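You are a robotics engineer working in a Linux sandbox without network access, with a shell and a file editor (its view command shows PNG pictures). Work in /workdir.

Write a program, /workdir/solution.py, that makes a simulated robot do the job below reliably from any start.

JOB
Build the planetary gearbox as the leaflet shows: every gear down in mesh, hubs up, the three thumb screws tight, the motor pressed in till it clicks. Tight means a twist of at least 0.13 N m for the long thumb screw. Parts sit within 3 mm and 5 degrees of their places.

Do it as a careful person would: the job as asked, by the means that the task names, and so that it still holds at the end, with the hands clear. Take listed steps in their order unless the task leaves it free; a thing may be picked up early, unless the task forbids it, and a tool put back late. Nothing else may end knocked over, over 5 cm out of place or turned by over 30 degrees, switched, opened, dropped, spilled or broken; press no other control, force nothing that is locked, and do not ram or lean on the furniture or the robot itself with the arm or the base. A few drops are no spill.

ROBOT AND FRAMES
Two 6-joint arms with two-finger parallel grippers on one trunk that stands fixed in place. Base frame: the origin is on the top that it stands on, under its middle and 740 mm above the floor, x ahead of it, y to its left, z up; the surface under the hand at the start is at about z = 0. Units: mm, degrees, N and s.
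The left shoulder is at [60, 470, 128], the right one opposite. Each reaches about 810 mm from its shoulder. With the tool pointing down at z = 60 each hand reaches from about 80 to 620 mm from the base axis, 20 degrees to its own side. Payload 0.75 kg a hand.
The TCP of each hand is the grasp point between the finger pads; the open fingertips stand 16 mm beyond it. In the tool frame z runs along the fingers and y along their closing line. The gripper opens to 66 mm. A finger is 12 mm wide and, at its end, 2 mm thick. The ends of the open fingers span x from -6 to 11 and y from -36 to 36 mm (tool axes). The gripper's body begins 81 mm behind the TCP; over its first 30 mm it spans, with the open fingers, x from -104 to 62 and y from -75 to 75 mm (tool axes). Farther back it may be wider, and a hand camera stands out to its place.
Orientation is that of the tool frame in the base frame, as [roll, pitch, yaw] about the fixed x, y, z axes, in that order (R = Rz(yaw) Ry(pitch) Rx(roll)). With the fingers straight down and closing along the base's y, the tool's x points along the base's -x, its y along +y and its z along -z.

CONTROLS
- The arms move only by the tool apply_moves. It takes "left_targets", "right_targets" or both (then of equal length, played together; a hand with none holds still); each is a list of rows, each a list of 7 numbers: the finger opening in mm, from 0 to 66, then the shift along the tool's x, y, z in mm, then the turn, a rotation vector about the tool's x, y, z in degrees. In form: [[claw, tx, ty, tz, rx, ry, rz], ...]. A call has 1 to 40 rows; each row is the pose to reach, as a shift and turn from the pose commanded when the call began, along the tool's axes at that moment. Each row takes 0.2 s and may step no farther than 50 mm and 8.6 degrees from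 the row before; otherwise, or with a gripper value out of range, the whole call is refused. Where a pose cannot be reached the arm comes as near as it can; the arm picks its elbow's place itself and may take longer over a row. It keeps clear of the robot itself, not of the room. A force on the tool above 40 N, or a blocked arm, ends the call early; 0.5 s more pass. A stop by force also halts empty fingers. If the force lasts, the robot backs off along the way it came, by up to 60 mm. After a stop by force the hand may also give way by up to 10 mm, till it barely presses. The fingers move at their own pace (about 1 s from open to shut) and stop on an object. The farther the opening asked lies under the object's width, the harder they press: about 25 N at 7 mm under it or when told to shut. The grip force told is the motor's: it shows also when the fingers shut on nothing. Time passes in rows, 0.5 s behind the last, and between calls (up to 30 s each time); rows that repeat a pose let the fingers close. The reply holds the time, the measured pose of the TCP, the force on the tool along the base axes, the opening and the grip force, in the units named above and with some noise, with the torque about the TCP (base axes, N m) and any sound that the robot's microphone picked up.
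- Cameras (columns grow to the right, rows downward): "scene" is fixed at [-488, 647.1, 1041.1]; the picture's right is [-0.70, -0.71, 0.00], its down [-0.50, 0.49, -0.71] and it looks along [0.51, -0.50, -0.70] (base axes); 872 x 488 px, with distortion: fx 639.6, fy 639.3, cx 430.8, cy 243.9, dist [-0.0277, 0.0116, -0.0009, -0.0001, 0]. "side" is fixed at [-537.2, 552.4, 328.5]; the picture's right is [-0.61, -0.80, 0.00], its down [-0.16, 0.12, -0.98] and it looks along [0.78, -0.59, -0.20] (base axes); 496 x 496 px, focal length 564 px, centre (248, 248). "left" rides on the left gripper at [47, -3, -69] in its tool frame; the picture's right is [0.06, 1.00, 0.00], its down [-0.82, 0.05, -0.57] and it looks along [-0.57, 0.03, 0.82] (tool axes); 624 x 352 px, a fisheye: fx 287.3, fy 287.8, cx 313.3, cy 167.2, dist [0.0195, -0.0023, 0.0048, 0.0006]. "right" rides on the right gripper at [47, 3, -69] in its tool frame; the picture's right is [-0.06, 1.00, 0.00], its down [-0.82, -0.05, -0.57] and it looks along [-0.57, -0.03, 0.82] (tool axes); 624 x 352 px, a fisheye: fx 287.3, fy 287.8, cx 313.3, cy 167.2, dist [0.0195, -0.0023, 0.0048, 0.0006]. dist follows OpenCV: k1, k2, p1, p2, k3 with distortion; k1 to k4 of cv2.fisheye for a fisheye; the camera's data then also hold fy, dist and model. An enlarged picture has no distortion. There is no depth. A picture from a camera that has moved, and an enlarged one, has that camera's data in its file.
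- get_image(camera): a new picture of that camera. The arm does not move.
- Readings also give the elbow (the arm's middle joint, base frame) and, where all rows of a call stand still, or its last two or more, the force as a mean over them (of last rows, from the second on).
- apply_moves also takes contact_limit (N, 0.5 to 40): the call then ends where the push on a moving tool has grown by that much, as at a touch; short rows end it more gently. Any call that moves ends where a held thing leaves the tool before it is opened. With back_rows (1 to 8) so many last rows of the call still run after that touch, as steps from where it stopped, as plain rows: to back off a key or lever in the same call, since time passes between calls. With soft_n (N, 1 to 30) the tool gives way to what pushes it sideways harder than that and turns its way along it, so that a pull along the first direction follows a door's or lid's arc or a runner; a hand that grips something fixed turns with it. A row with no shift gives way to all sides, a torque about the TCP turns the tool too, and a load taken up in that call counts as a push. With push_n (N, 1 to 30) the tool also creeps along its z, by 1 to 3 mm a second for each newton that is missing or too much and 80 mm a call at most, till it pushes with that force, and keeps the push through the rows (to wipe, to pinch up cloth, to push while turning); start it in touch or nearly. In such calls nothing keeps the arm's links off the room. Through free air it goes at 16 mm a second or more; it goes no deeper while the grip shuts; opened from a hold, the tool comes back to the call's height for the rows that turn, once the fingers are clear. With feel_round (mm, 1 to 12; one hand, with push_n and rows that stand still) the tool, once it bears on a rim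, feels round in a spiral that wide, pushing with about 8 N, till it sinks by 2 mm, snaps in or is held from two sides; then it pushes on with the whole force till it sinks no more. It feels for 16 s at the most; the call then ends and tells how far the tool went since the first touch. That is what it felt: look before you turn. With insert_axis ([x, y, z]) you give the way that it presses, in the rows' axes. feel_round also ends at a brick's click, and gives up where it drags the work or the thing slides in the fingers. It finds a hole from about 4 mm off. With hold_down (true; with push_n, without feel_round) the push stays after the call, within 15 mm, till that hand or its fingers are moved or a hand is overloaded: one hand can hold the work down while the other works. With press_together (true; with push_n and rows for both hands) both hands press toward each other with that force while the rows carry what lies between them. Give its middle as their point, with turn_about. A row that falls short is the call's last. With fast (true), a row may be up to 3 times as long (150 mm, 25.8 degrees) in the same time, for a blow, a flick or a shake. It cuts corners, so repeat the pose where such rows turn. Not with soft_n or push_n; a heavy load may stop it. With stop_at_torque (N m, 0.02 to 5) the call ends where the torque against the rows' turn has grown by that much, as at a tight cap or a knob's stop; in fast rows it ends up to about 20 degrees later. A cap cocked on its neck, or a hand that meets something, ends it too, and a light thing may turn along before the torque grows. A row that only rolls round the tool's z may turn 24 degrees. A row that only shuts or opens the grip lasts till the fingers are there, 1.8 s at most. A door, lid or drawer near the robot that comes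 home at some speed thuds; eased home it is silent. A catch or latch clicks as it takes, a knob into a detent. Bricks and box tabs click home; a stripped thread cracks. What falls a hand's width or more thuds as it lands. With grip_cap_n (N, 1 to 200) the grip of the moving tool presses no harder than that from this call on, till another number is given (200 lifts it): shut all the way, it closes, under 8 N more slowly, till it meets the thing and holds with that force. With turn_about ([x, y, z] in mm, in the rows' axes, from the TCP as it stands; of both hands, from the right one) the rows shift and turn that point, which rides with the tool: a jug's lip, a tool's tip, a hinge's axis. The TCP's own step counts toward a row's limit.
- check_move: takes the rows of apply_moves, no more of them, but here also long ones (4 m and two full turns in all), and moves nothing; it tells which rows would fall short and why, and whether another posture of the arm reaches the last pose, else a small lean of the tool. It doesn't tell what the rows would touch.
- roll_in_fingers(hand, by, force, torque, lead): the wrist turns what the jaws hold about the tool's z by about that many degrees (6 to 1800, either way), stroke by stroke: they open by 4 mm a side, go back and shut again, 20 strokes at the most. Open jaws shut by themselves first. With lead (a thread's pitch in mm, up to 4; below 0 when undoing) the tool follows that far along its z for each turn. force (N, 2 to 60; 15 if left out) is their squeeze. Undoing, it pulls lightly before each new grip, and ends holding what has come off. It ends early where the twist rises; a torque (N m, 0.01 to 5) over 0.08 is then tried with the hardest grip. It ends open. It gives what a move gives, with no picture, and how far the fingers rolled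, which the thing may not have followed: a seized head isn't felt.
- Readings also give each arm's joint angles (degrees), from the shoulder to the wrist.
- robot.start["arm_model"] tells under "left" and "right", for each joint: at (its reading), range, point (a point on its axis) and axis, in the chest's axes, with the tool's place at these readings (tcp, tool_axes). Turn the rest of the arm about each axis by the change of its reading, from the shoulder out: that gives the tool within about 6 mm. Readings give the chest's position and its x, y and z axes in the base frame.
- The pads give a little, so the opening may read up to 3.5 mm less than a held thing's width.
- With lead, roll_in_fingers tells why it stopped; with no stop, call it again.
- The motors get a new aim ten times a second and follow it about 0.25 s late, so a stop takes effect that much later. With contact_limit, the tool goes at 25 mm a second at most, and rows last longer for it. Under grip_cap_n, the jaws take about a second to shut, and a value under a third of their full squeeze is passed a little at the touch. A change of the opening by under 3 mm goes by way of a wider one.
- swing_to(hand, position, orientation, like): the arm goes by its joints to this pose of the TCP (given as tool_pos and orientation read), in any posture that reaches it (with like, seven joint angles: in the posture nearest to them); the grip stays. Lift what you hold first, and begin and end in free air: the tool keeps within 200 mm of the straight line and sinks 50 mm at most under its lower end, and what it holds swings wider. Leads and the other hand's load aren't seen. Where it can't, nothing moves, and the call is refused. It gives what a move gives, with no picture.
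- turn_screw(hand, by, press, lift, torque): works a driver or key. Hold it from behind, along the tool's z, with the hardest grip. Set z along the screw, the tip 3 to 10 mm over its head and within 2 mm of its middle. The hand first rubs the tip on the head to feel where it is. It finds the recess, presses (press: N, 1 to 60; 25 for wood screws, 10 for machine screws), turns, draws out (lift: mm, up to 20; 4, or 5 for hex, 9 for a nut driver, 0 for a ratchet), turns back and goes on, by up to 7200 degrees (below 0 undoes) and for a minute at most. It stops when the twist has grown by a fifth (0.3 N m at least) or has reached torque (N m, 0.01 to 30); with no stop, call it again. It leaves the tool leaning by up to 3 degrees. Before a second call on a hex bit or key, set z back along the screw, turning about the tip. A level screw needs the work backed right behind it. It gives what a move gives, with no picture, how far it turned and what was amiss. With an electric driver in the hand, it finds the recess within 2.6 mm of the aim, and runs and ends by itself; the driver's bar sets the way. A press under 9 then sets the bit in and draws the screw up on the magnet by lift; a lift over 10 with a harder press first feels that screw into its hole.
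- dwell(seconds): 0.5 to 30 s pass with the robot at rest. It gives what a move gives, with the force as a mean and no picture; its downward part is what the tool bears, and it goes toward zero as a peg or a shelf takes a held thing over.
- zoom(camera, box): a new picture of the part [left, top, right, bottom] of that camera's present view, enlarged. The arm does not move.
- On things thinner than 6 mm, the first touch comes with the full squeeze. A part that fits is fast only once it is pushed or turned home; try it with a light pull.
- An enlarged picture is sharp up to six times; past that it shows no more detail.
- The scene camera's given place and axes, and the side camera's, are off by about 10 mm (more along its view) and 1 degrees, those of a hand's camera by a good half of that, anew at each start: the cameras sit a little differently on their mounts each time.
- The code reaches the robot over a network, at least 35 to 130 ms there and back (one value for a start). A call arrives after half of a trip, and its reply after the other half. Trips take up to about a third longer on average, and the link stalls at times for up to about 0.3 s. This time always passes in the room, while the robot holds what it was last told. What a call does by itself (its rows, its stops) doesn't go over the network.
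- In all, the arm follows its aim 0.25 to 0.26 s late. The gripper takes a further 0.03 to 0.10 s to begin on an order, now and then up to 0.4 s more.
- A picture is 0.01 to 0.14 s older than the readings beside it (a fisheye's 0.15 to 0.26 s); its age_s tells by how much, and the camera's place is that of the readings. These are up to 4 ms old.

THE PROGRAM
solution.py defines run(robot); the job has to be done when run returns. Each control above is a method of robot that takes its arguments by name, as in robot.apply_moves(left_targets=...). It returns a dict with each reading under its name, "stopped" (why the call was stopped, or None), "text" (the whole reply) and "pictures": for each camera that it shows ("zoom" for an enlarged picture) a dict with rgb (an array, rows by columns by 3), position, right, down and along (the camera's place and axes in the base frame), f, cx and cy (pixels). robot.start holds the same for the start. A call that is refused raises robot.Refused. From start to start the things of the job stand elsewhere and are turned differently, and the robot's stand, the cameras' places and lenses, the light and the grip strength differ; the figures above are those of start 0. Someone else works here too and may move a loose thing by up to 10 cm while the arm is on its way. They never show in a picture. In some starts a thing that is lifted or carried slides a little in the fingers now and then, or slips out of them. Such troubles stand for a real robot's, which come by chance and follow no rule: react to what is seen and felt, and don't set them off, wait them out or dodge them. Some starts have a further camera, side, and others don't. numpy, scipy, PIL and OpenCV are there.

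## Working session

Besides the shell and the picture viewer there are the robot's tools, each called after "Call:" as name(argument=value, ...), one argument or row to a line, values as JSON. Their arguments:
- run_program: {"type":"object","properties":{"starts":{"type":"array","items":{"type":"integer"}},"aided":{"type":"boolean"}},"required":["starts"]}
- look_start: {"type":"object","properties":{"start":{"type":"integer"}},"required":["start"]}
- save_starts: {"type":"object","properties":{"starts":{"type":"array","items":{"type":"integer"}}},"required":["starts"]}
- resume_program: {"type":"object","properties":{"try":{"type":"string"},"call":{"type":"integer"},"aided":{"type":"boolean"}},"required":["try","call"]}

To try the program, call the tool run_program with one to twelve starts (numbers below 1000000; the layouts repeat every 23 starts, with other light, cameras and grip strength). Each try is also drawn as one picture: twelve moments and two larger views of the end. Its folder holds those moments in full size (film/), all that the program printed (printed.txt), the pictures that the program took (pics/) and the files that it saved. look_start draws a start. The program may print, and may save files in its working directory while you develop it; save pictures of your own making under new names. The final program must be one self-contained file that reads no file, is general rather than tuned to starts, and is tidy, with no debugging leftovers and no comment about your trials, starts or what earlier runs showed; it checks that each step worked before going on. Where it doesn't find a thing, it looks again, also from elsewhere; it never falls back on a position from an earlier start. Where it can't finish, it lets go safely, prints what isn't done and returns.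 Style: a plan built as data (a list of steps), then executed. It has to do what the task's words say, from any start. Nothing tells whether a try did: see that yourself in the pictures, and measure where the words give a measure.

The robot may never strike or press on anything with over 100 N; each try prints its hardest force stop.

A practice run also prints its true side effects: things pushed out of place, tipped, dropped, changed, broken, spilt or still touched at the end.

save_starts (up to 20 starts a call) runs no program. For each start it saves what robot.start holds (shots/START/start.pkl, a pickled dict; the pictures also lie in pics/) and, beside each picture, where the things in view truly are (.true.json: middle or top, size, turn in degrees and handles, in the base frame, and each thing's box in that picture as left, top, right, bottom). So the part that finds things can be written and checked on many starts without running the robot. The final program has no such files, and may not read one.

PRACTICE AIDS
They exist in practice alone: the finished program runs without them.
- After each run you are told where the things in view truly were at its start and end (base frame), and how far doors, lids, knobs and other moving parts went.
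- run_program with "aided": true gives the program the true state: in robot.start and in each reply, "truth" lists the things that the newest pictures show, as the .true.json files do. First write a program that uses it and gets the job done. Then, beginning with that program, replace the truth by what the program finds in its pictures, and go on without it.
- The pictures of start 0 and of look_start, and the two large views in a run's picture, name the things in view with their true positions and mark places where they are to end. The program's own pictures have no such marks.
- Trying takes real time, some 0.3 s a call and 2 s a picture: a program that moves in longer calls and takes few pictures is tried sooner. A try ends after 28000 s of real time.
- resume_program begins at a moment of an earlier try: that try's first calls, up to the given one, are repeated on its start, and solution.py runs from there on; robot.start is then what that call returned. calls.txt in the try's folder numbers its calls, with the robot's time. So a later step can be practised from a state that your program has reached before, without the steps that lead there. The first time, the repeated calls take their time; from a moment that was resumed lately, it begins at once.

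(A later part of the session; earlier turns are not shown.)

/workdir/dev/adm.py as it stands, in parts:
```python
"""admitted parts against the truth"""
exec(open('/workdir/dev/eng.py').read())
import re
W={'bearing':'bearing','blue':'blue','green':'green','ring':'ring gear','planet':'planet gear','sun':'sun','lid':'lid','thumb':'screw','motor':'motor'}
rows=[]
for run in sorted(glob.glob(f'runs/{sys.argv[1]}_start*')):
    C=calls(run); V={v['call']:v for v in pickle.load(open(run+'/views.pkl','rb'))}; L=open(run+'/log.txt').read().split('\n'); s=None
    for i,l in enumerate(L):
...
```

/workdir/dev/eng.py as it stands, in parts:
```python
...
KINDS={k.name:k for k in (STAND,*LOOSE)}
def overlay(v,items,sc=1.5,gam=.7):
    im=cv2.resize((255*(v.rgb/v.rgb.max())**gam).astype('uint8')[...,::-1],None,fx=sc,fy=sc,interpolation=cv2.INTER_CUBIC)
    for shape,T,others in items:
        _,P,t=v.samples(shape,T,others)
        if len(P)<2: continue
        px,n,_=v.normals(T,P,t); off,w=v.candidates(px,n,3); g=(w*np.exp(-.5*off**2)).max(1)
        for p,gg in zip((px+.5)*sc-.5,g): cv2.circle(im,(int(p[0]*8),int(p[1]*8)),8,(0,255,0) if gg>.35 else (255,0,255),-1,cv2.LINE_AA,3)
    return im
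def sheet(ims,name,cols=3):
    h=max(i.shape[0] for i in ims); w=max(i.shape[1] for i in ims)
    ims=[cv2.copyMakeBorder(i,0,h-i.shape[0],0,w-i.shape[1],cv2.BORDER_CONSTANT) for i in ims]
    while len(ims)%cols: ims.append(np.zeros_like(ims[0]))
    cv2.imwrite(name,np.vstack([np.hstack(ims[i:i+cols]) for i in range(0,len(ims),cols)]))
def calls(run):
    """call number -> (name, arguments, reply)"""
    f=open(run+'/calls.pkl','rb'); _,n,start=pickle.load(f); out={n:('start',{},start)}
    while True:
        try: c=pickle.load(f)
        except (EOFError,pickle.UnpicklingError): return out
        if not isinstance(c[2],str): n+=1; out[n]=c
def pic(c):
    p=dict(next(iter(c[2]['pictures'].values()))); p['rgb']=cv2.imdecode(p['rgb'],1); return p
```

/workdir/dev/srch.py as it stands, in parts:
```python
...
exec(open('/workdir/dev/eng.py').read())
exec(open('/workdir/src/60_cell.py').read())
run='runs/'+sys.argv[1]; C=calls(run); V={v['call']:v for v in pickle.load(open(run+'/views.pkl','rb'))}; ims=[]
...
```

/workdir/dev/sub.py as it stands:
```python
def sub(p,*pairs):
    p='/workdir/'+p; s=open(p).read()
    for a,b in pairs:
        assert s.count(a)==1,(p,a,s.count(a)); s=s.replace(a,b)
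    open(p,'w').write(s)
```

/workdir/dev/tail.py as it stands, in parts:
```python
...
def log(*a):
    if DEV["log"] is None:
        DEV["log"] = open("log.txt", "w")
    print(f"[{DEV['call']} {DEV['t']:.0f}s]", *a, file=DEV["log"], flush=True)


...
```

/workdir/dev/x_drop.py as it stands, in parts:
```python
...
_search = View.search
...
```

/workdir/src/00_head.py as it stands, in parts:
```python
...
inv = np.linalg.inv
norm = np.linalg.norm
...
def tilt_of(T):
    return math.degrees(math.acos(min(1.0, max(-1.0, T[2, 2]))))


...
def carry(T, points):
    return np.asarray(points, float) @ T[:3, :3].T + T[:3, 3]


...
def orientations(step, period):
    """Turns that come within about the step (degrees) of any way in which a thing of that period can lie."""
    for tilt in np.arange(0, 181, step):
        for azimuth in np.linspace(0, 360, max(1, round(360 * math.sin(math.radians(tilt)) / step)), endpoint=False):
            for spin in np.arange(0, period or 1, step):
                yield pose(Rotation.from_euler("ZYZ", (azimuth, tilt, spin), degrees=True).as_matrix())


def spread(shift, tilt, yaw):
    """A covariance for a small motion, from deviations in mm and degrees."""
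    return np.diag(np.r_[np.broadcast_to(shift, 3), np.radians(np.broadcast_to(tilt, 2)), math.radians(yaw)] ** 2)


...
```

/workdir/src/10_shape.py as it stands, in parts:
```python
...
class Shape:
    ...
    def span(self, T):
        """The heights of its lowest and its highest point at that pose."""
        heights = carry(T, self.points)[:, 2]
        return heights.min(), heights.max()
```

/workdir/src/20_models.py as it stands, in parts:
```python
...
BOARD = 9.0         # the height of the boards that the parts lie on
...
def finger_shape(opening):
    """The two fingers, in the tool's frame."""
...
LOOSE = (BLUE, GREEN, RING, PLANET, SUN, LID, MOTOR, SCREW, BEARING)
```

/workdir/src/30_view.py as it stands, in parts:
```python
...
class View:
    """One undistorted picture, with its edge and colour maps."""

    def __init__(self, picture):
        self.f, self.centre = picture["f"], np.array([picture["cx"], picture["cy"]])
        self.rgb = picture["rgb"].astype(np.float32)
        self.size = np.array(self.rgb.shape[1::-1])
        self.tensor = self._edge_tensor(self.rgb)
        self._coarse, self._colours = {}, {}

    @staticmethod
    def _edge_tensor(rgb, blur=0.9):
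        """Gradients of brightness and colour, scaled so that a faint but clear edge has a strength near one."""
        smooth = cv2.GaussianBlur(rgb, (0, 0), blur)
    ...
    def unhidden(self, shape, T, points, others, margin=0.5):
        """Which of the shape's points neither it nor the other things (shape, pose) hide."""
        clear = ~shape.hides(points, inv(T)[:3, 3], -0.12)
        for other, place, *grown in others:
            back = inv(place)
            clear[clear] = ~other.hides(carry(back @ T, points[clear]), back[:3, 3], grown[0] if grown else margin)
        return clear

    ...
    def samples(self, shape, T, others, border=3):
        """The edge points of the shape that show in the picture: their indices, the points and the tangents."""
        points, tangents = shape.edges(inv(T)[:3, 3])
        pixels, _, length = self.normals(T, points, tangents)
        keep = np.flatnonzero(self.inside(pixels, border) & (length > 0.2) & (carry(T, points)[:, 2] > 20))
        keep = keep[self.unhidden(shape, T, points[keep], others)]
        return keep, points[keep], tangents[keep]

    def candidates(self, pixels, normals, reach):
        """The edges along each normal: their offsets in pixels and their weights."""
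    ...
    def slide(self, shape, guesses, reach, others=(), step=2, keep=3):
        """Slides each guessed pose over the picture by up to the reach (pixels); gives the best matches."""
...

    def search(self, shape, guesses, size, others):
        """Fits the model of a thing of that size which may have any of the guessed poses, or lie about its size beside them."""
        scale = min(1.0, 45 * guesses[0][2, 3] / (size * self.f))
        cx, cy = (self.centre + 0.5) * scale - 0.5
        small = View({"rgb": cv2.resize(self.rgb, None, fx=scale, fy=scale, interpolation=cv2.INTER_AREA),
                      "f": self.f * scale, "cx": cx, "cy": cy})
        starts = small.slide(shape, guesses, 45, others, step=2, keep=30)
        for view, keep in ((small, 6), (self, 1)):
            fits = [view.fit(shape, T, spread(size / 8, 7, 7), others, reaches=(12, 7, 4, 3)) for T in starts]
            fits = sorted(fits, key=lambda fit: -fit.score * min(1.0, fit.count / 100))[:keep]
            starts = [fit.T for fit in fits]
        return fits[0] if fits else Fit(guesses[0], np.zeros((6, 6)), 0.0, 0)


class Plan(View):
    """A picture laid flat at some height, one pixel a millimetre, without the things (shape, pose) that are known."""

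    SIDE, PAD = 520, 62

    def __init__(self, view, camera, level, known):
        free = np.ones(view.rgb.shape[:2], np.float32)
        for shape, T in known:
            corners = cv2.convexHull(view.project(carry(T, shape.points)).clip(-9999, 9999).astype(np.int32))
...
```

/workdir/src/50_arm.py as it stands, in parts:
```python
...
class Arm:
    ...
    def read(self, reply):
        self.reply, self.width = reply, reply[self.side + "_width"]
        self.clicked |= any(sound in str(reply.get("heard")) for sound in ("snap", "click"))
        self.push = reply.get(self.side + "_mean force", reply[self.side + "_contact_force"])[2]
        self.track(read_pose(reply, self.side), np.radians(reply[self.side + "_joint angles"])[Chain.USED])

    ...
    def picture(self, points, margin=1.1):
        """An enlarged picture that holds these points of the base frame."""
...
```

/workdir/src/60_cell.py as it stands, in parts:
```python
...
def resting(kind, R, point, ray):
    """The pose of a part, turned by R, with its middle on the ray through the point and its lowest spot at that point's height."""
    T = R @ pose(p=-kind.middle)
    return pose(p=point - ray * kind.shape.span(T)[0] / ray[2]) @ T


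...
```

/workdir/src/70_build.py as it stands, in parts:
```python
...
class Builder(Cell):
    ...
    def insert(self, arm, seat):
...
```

```bash
cd /workdir && grep "^thumb\|^lid\|^bear" /tmp/adm.txt | grep SEEN | cut -c1-130; grep "^green\|^sun\|^planet" /tmp/adm.txt | grep -v OK | cut -c1-130
```

```text
bearing start3   204 search 0.75 look 0.74 n266 SEEN tilt 1 low 10 mid [106. 249.  14.] true d 7 tilt 0 OK
bearing start1   287 search 0.75 look 0.75 n140 SEEN tilt 178 low -2 mid [131. 211.   3.] true d 11 tilt 0 
bearing start11  110 search 0.73 look 0.72 n148 SEEN tilt 178 low -1 mid [107. 194.   3.] true d 11 tilt 0 
bearing start3   225 search 0.53 look 0.51 n376 SEEN tilt 97 low -2 mid [135.  97.  12.] true d 119 tilt 0 
bearing start3   235 search 0.50 look 0.52 n362 SEEN tilt 63 low 5 mid [232. 173.  19.] true d 211 tilt 0 
bearing start3   245 search 0.53 look 0.53 n372 SEEN tilt 77 low 5 mid [236. 167.  19.] true d 213 tilt 0 
bearing start3   256 search 0.54 look 0.54 n370 SEEN tilt 78 low 7 mid [235. 163.  21.] true d 213 tilt 0 
bearing start3   267 search 0.54 look 0.54 n372 SEEN tilt 78 low 5 mid [236. 163.  20.] true d 213 tilt 0 
bearing start3   299 search 0.52 look 0.55 n343 SEEN tilt 67 low -1 mid [ 235. -180.   13.] true d 384 tilt 0 
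bearing start4   89 search 0.64 look 0.64 n147 SEEN tilt 178 low -5 mid [170. 282.  -0.] true d 13 tilt 0 
bearing start5   88 search 0.79 look 0.78 n142 SEEN tilt 177 low -1 mid [137. 235.   4.] true d 12 tilt 0 
lid start1   249 search 0.47 look 0.57 n536 SEEN tilt 48 low 18 mid [246. 105.  71.] true d 270 tilt 7 
lid start10  152 search 0.63 look 0.63 n899 SEEN tilt 0 low 12 mid [ 138. -240.   31.] true d 10 tilt 0 
lid start10  195 search 0.49 look 0.49 n477 SEEN tilt 54 low 33 mid [211. 129.  89.] true d 306 tilt 0 
lid start11  216 search 0.57 look 0.57 n778 SEEN tilt 121 low -4 mid [ 282. -198.   38.] true d 103 tilt 0 
lid start11  224 search 0.60 look 0.63 n905 SEEN tilt 0 low 11 mid [ 171. -227.   31.] true d 12 tilt 0 
lid start11  262 search 0.59 look 0.62 n931 SEEN tilt 0 low 12 mid [ 176. -172.   32.] true d 9 tilt 0 
lid start2   188 search 0.63 look 0.63 n919 SEEN tilt 0 low 12 mid [ 250. -205.   32.] true d 10 tilt 0 
lid start2   216 search 0.67 look 0.65 n873 SEEN tilt 0 low 12 mid [ 193. -270.   31.] true d 11 tilt 0 
lid start2   265 search 0.63 look 0.65 n837 SEEN tilt 0 low 12 mid [ 192. -273.   32.] true d 11 tilt 0 
lid start4   302 search 0.61 look 0.60 n151 SEEN tilt 110 low -7 mid [ 233. -179.   32.] true d 13 tilt 0 
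lid start5   111 search 0.51 look 0.52 n914 SEEN tilt 0 low 14 mid [ 142. -235.   34.] true d 10 tilt 0 
lid start5   220 search 0.56 look 0.59 n931 SEEN tilt 0 low 14 mid [ 180. -169.   34.] true d 9 tilt 0 
lid start6   254 search 0.54 look 0.54 n634 SEEN tilt 80 low -4 mid [  76. -120.   44.] true d 82 tilt 4 
lid start6   293 search 0.61 look 0.62 n885 SEEN tilt 4 low 13 mid [ 132. -165.   35.] true d 12 tilt 4 
lid start7   394 search 0.63 look 0.64 n809 SEEN tilt 20 low 13 mid [ 130. -282.   42.] true d 14 tilt 20 
lid start8   343 search 0.54 look 0.55 n915 SEEN tilt 0 low 12 mid [ 160. -257.   32.] true d 12 tilt 0 
thumb start0   144 search 0.46 look 0.40 n149 SEEN tilt 126 low 45 mid [ 216. -317.   83.] true d 108 tilt 0 
thumb start0   154 search 0.69 look 0.62 n99 SEEN tilt 76 low 9 mid [ 212. -205.   25.] true d 50 tilt 86 
thumb start1   149 search 0.58 look 0.55 n158 SEEN tilt 66 low 3 mid [ 159. -185.   27.] true d 42 tilt 86 
thumb start11  270 search 0.42 look 0.40 n183 SEEN tilt 52 low -31 mid [  77. -344.    4.] true d 60 tilt 0 
thumb start3   128 search 0.67 look 0.67 n116 SEEN tilt 110 low 4 mid [288.  98.  31.] true d 471 tilt 0 
thumb start3   183 search 0.75 look 0.74 n130 SEEN tilt 82 low 20 mid [307. 108.  30.] true d 487 tilt 0 
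thumb start4   304 search 0.62 look 0.54 n104 SEEN tilt 84 low 31 mid [ 200. -182.   40.] true d 84 tilt 76 
thumb start4   315 search 0.56 look 0.52 n108 SEEN tilt 59 low -10 mid [ 150. -253.   20.] true d 19 tilt 76 
thumb start4   327 search 0.45 look 0.45 n259 SEEN tilt 113 low -16 mid [ 254. -199.   13.] true d 122 tilt 76 
thumb start5   222 search 0.53 look 0.73 n103 SEEN tilt 82 low 16 mid [140. -85.  25.] true d 80 tilt 86 
thumb start6   115 search 0.62 look 0.62 n127 SEEN tilt 57 low 32 mid [ 199. -270.   63.] true d 83 tilt 0 
thumb start6   130 search 0.42 look 0.42 n218 SEEN tilt 66 low -3 mid [ 258. -327.   21.] true d 83 tilt 0 
thumb start6   140 search 0.47 look 0.46 n194 SEEN tilt 104 low -29 mid [ 243. -448.   -7.] true d 129 tilt 0 
thumb start7   252 search 0.80 look 0.54 n69 SEEN tilt 82 low 21 mid [ 142. -123.   32.] true d 60 tilt 86 
thumb start8   277 search 0.68 look 0.65 n126 SEEN tilt 90 low -2 mid [ 111. -370.    7.] true d 64 tilt 0 
thumb start9   86 search 0.47 look 0.52 n163 SEEN tilt 73 low 8 mid [ 145. -122.   26.] true d 66 tilt 93 
thumb start9   96 search 0.34 look 0.43 n208 SEEN tilt 82 low 8 mid [ 146. -119.   19.] true d 66 tilt 93 
thumb start9   124 search 0.35 look 0.47 n212 SEEN tilt 82 low 3 mid [ 146. -116.   13.] true d 65 tilt 93 
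thumb start9   132 search 0.52 look 0.45 n162 SEEN tilt 100 low -31 mid [ 204. -149.  -12.] true d 132 tilt 93 
green start3   126 search 0.54 look 0.54 n518 SEEN tilt 49 low 10 mid [108. 266.  32.] true d 8 tilt 49 
green start3   181 search 0.64 look 0.69 n495 SEEN tilt 0 low 10 mid [ 38. 230.  30.] true d 8 tilt 0 
planet start2   269 search 0.35 look 0.35 n87 no   tilt 105 low 3 mid [ 249. -267.   15.] true d 40 tilt 125 
planet start2   277 search 0.69 look 0.69 n107 SEEN tilt 119 low 2 mid [ 259. -246.   13.] true d 52 tilt 125 
sun start3   339 search 0.56 look 0.56 n412 SEEN tilt 0 low 9 mid [124. 173.  24.] true d 8 tilt 0 
```

```bash
cd /workdir && grep "^motor" /tmp/adm.txt | grep SEEN | cut -c1-100; cat > dev/ovs.py <<'E'
import sys,cv2,numpy as np
ims=[]
for a in sys.argv[2:]:
    s,n=a.split(':'); im=cv2.imread(f'/workdir/runs/{sys.argv[1]}_start{s}/ov/{int(n):04d}_search.jpg'); im=cv2.resize(im,(468,468),interpolation=cv2.INTER_AREA); cv2.putText(im,a,(5,20),0,.6,(0,255,255),2); ims.append(im)
while len(ims)%4: ims.append(0*ims[0])
cv2.imwrite('/workdir/view/m1.png',np.vstack([np.hstack(ims[i:i+4]) for i in range(0,len(ims),4)]))
E
python3 dev/ovs.py 027 0:153 1:148 7:251 5:221 9:85 4:303 3:127 8:276 10:194 11:215 3:224 6:253
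```

```text
motor start0   256 search 0.62 look 0.60 n384 SEEN tilt 84 low 8 mid [ 132. -171.   30.] no truth 
motor start0   281 search 0.65 look 0.65 n384 SEEN tilt 93 low 5 mid [ 133. -320.   27.] no truth 
motor start1   88 search 0.83 look 0.82 n101 SEEN tilt 106 low 8 mid [134. -75.  42.] no truth 
motor start10  264 search 0.54 look 0.51 n428 SEEN tilt 62 low 4 mid [ 189. -167.   29.] no truth 
motor start10  279 search 0.58 look 0.56 n465 SEEN tilt 92 low 5 mid [  95. -236.   27.] no truth 
motor start10  307 search 0.57 look 0.51 n411 SEEN tilt 100 low 30 mid [ 198. -164.   59.] no truth 
motor start2   115 search 0.62 look 0.63 n382 SEEN tilt 82 low 7 mid [ 139. -221.   29.] no truth 
motor start2   144 search 0.66 look 0.63 n442 SEEN tilt 8 low 4 mid [ 268. -297.   36.] no truth 
motor start2   190 search 0.71 look 0.68 n291 SEEN tilt 64 low 1 mid [ 269. -241.   26.] no truth 
motor start3   296 search 0.62 look 0.59 n353 SEEN tilt 88 low 11 mid [  91. -185.   32.] no truth 
motor start3   345 search 0.50 look 0.50 n425 SEEN tilt 47 low 12 mid [255. 119.  36.] no truth 
motor start4   178 search 0.62 look 0.69 n377 SEEN tilt 0 low 10 mid [ 261. -296.   42.] no truth 
motor start6   88 search 0.60 look 0.61 n318 SEEN tilt 104 low -12 mid [196. -98.  18.] no truth 
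motor start7   284 search 0.55 look 0.54 n480 SEEN tilt 74 low 33 mid [ 105. -123.   61.] no truth 
motor start9   154 search 0.60 look 0.59 n124 SEEN tilt 62 low 8 mid [ 117. -124.   31.] no truth 
motor start9   164 search 0.57 look 0.50 n422 SEEN tilt 89 low -1 mid [119. -70.  23.] no truth 
motor start9   174 search 0.59 look 0.52 n392 SEEN tilt 90 low -1 mid [120. -70.  23.] no truth 
motor start9   184 search 0.54 look 0.50 n428 SEEN tilt 89 low -1 mid [119. -70.  23.] no truth 
motor start9   194 search 0.53 look 0.51 n406 SEEN tilt 89 low -2 mid [120. -70.  22.] no truth 
motor start9   204 search 0.58 look 0.56 n362 SEEN tilt 89 low -2 mid [116. -70.  22.] no truth 
motor start9   241 search 0.74 look 0.71 n266 SEEN tilt 103 low 7 mid [94. 76. 38.] no truth 
```

View /workdir/view/m1.png

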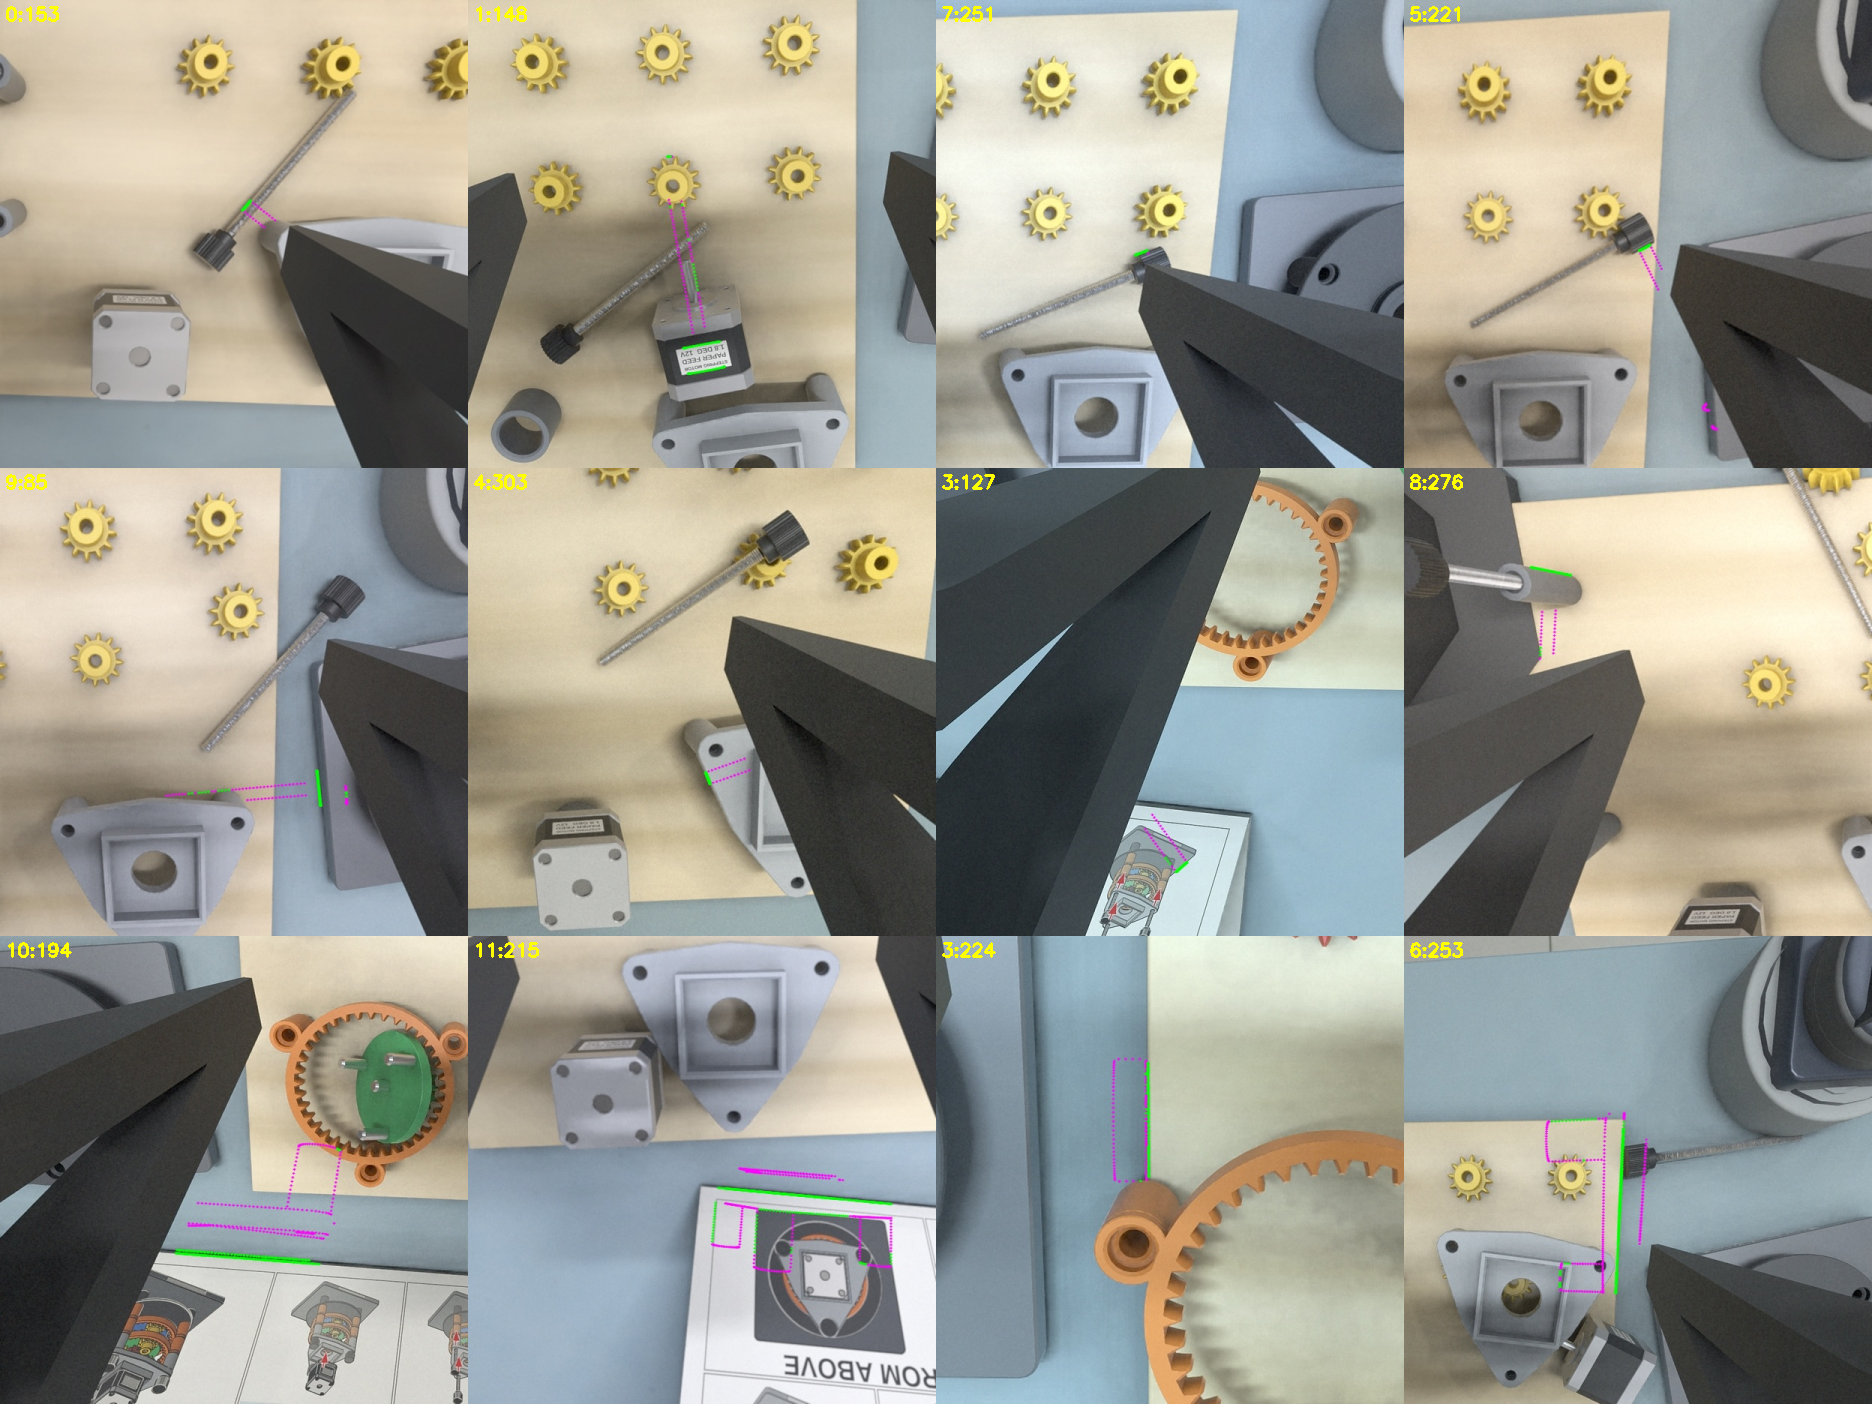

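```bash
cd /workdir && python3 - <<'E'
import sys; sys.path.insert(0,'/workdir/dev')
from sub import sub
s=open('src/30_view.py').read()
a=s.index('    def search(self'); b=s.index('class Plan(View)')
s=s[:a]+'''    def search(self, shape, guesses, size, others):
        """Fits the model of a thing of that size which may have any of the guessed poses, or lie about its size beside them.
        What is hidden of it counts against it."""
        starts = None
        for pixels, keep in ((45, 6), (130, 1)):
            scale = min(1.0, pixels * guesses[0][2, 3] / (size * self.f))
            cx, cy = (self.centre + 0.5) * scale - 0.5
            view = View({"rgb": cv2.resize(self.rgb, None, fx=scale, fy=scale, interpolation=cv2.INTER_AREA),
                         "f": self.f * scale, "cx": cx, "cy": cy}, pixels / 30)
            starts = starts or view.slide(shape, guesses, pixels, keep=30) or guesses[:1]
            fits = [view.fit(shape, T, spread(size / 8, 7, 7), others, reaches=(12, 7, 4, 3)) for T in starts]
            for fit in fits:
                fit.score *= fit.count / max(1, fit.count, len(view.samples(shape, fit.T, (), -999)[0]))
            fits = sorted(fits, key=lambda fit: -fit.score)[:keep]
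            starts = [fit.T for fit in fits]
        return fits[0]


'''+s[b:]
open('src/30_view.py','w').write(s)
sub('src/30_view.py',
('''    """One undistorted picture, with its edge and colour maps."""

    def __init__(self, picture):
        self.f, self.centre = picture["f"], np.array([picture["cx"], picture["cy"]])
''','''    """One undistorted picture, with its edge and colour maps. With a cell, edge points count once in so many pixels."""

    def __init__(self, picture, cell=0.0):
        self.f, self.centre, self.cell = picture["f"], np.array([picture["cx"], picture["cy"]]), cell
'''),
('''        keep = keep[self.unhidden(shape, T, points[keep], others)]
''','''        keep = keep[self.unhidden(shape, T, points[keep], others)]
        if self.cell:
            keep = keep[np.unique(np.rint(pixels[keep] / self.cell) @ (1, 1e4), return_index=True)[1]]
'''))
E
cat > dev/mkset.py <<'E'
"""collects the pictures of the hunts into /tmp/hunts.pkl"""
exec(open('/workdir/dev/eng.py').read())
import re
out=[]; wide=[]
for run in sorted(glob.glob(f'runs/{sys.argv[1]}_start*')):
    C=calls(run); V={v['call']:v for v in pickle.load(open(run+'/views.pkl','rb'))}; kind=None
    for l in open(run+'/log.txt'):
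        n=int(l.split()[0][1:]) if l.startswith('[') else 0
        rec=lambda:dict(id=f"{run.split('start')[1]}:{n}",kind=kind,pic=next(iter(C[n][2]['pictures'].values())),truth=C[n][2].get('truth',[]),**{k:V[n][k] for k in('camera','tool','width')})
        if ' heaps (' in l:
            size=float(re.search(r'(\d+\.\d+)',l.split('heaps')[1].replace('float64',''))[1]); kind=min(LOOSE,key=lambda k:abs(k.size-size)).name; wide.append(rec())
        if 'search:' in l: out.append(rec())
pickle.dump(out,open('/tmp/hunts.pkl','wb')); pickle.dump(wide,open('/tmp/wides.pkl','wb'))
import collections; print(collections.Counter(r['kind'] for r in out),len(wide))
E
python3 dev/mkset.py 027
cat > dev/srch2.py <<'E'
"""srch2.py kind [first count]: the search on the collected pictures"""
exec(open('/workdir/dev/eng.py').read())
exec(open('/workdir/src/60_cell.py').read())
W={'bearing':'bearing','blue':'blue','green':'green','ring':'ring gear','planet':'planet gear','sun':'sun','lid':'lid','thumb':'screw','motor':'motor'}
R_=[r for r in pickle.load(open('/tmp/hunts.pkl','rb')) if r['kind'].startswith(sys.argv[1])]; a=int(sys.argv[2]) if len(sys.argv)>2 else 0; R_=R_[a::int(sys.argv[3]) if len(sys.argv)>3 else 1]; ims=[]
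for r in R_:
    p=dict(r['pic']); p['rgb']=cv2.imdecode(p['rgb'],1); view=View(p); kind=KINDS[r['kind']]; cam=r['camera']; back=inv(cam)
    others=[(finger_shape(round(r['width'])),back@r['tool'],1.5)]
    ray=cam[:3,:3]@view.ray(view.size/2); foot=cam[:3,3]+ray*(BOARD/2-cam[2,3])/ray[2]
    t1=time.time(); guesses=[back@resting(kind,R,foot,ray) for R in orientations(15,kind.shape.period)]
    fit=view.search(kind.shape,guesses,kind.size,others); T=cam@fit.T; mid=carry(T,kind.middle)
    tr=[t for t in r['truth'] if W[kind.name.split()[0]] in t['name']]; t=min(tr,key=lambda t:norm(mid-t['centre'])) if tr else None
    print(r['id'],'%.2f n%d tilt %.0f low %.0f'%(fit.score,fit.count,tilt_of(T),kind.shape.span(T)[0]),f"| true d {norm(mid-t['centre']):.0f} tilt {t['tilt']} off {norm(foot[:2]-t['centre'][:2]):.0f}" if t else '','%.1fs'%(time.time()-t1),flush=True)
    im=cv2.resize(overlay(view,[(kind.shape,fit.T,others)],sc=1),(312,312),interpolation=cv2.INTER_AREA); cv2.putText(im,f"{r['id']} {fit.score:.2f}",(5,20),0,.6,(0,0,255),2); ims.append(im)
sheet(ims,os.environ.get('IMG','view/m1.png'),6)
E
python3 dev/srch2.py thumb
```

```text
Counter({'blue carrier': 75, 'green carrier': 35, 'motor': 32, 'planet gear': 30, 'thumb screw': 26, 'lid': 26, 'sun gear': 15, 'bearing': 14, 'ring gear': 12}) 206
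0:143 0.42 n128 tilt 71 low 2 | true d 8 tilt 86 off 42 0.6s
0:153 0.62 n130 tilt 88 low -9 | true d 16 tilt 86 off 35 0.5s
1:148 0.34 n125 tilt 91 low 10 | true d 35 tilt 86 off 50 0.6s
11:263 0.31 n101 tilt 90 low -5 | true d 133 tilt 86 off 136 0.5s
11:265 0.17 n100 tilt 151 low 14 | true d 56 tilt 86 off 86 0.4s
11:269 0.16 n99 tilt 139 low -4 | true d 29 tilt 0 off 43 0.4s
3:127 0.30 n99 tilt 83 low -14 | true d 529 tilt 0 off 478 0.3s
3:182 0.30 n100 tilt 76 low -8 | true d 541 tilt 0 off 493 0.3s
4:303 0.42 n133 tilt 84 low 10 | true d 13 tilt 76 off 55 0.4s
4:313 0.26 n142 tilt 65 low 14 | true d 126 tilt 76 off 88 0.6s
4:314 0.56 n129 tilt 87 low 6 | true d 12 tilt 76 off 67 0.4s
4:326 0.30 n113 tilt 92 low 4 | true d 72 tilt 76 off 78 0.6s
5:221 0.46 n120 tilt 100 low -56 | true d 54 tilt 86 off 52 0.6s
6:112 0.26 n171 tilt 37 low 33 | true d 151 tilt 86 off 126 0.6s
6:114 0.14 n63 tilt 51 low 18 | true d 83 tilt 0 off 74 0.4s
6:126 0.44 n98 tilt 102 low -53 | true d 214 tilt 0 off 120 0.6s
6:128 0.30 n120 tilt 97 low -25 | true d 108 tilt 0 off 61 0.5s
6:129 0.32 n143 tilt 83 low 20 | true d 97 tilt 0 off 71 0.4s
6:139 0.40 n134 tilt 73 low 7 | true d 75 tilt 0 off 77 0.6s
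7:251 0.49 n104 tilt 74 low 4 | true d 8 tilt 86 off 70 0.6s
8:274 0.54 n133 tilt 91 low 3 | true d 3 tilt 90 off 28 0.6s
8:276 0.06 n114 tilt 57 low -1 | true d 90 tilt 90 off 128 0.4s
9:85 0.40 n120 tilt 97 low -44 | true d 112 tilt 93 off 26 0.6s
9:95 0.34 n133 tilt 76 low -8 | true d 76 tilt 93 off 37 0.6s
9:123 0.34 n125 tilt 92 low -17 | true d 50 tilt 93 off 39 0.6s
9:131 0.36 n121 tilt 85 low -8 | true d 47 tilt 93 off 44 0.6s
```

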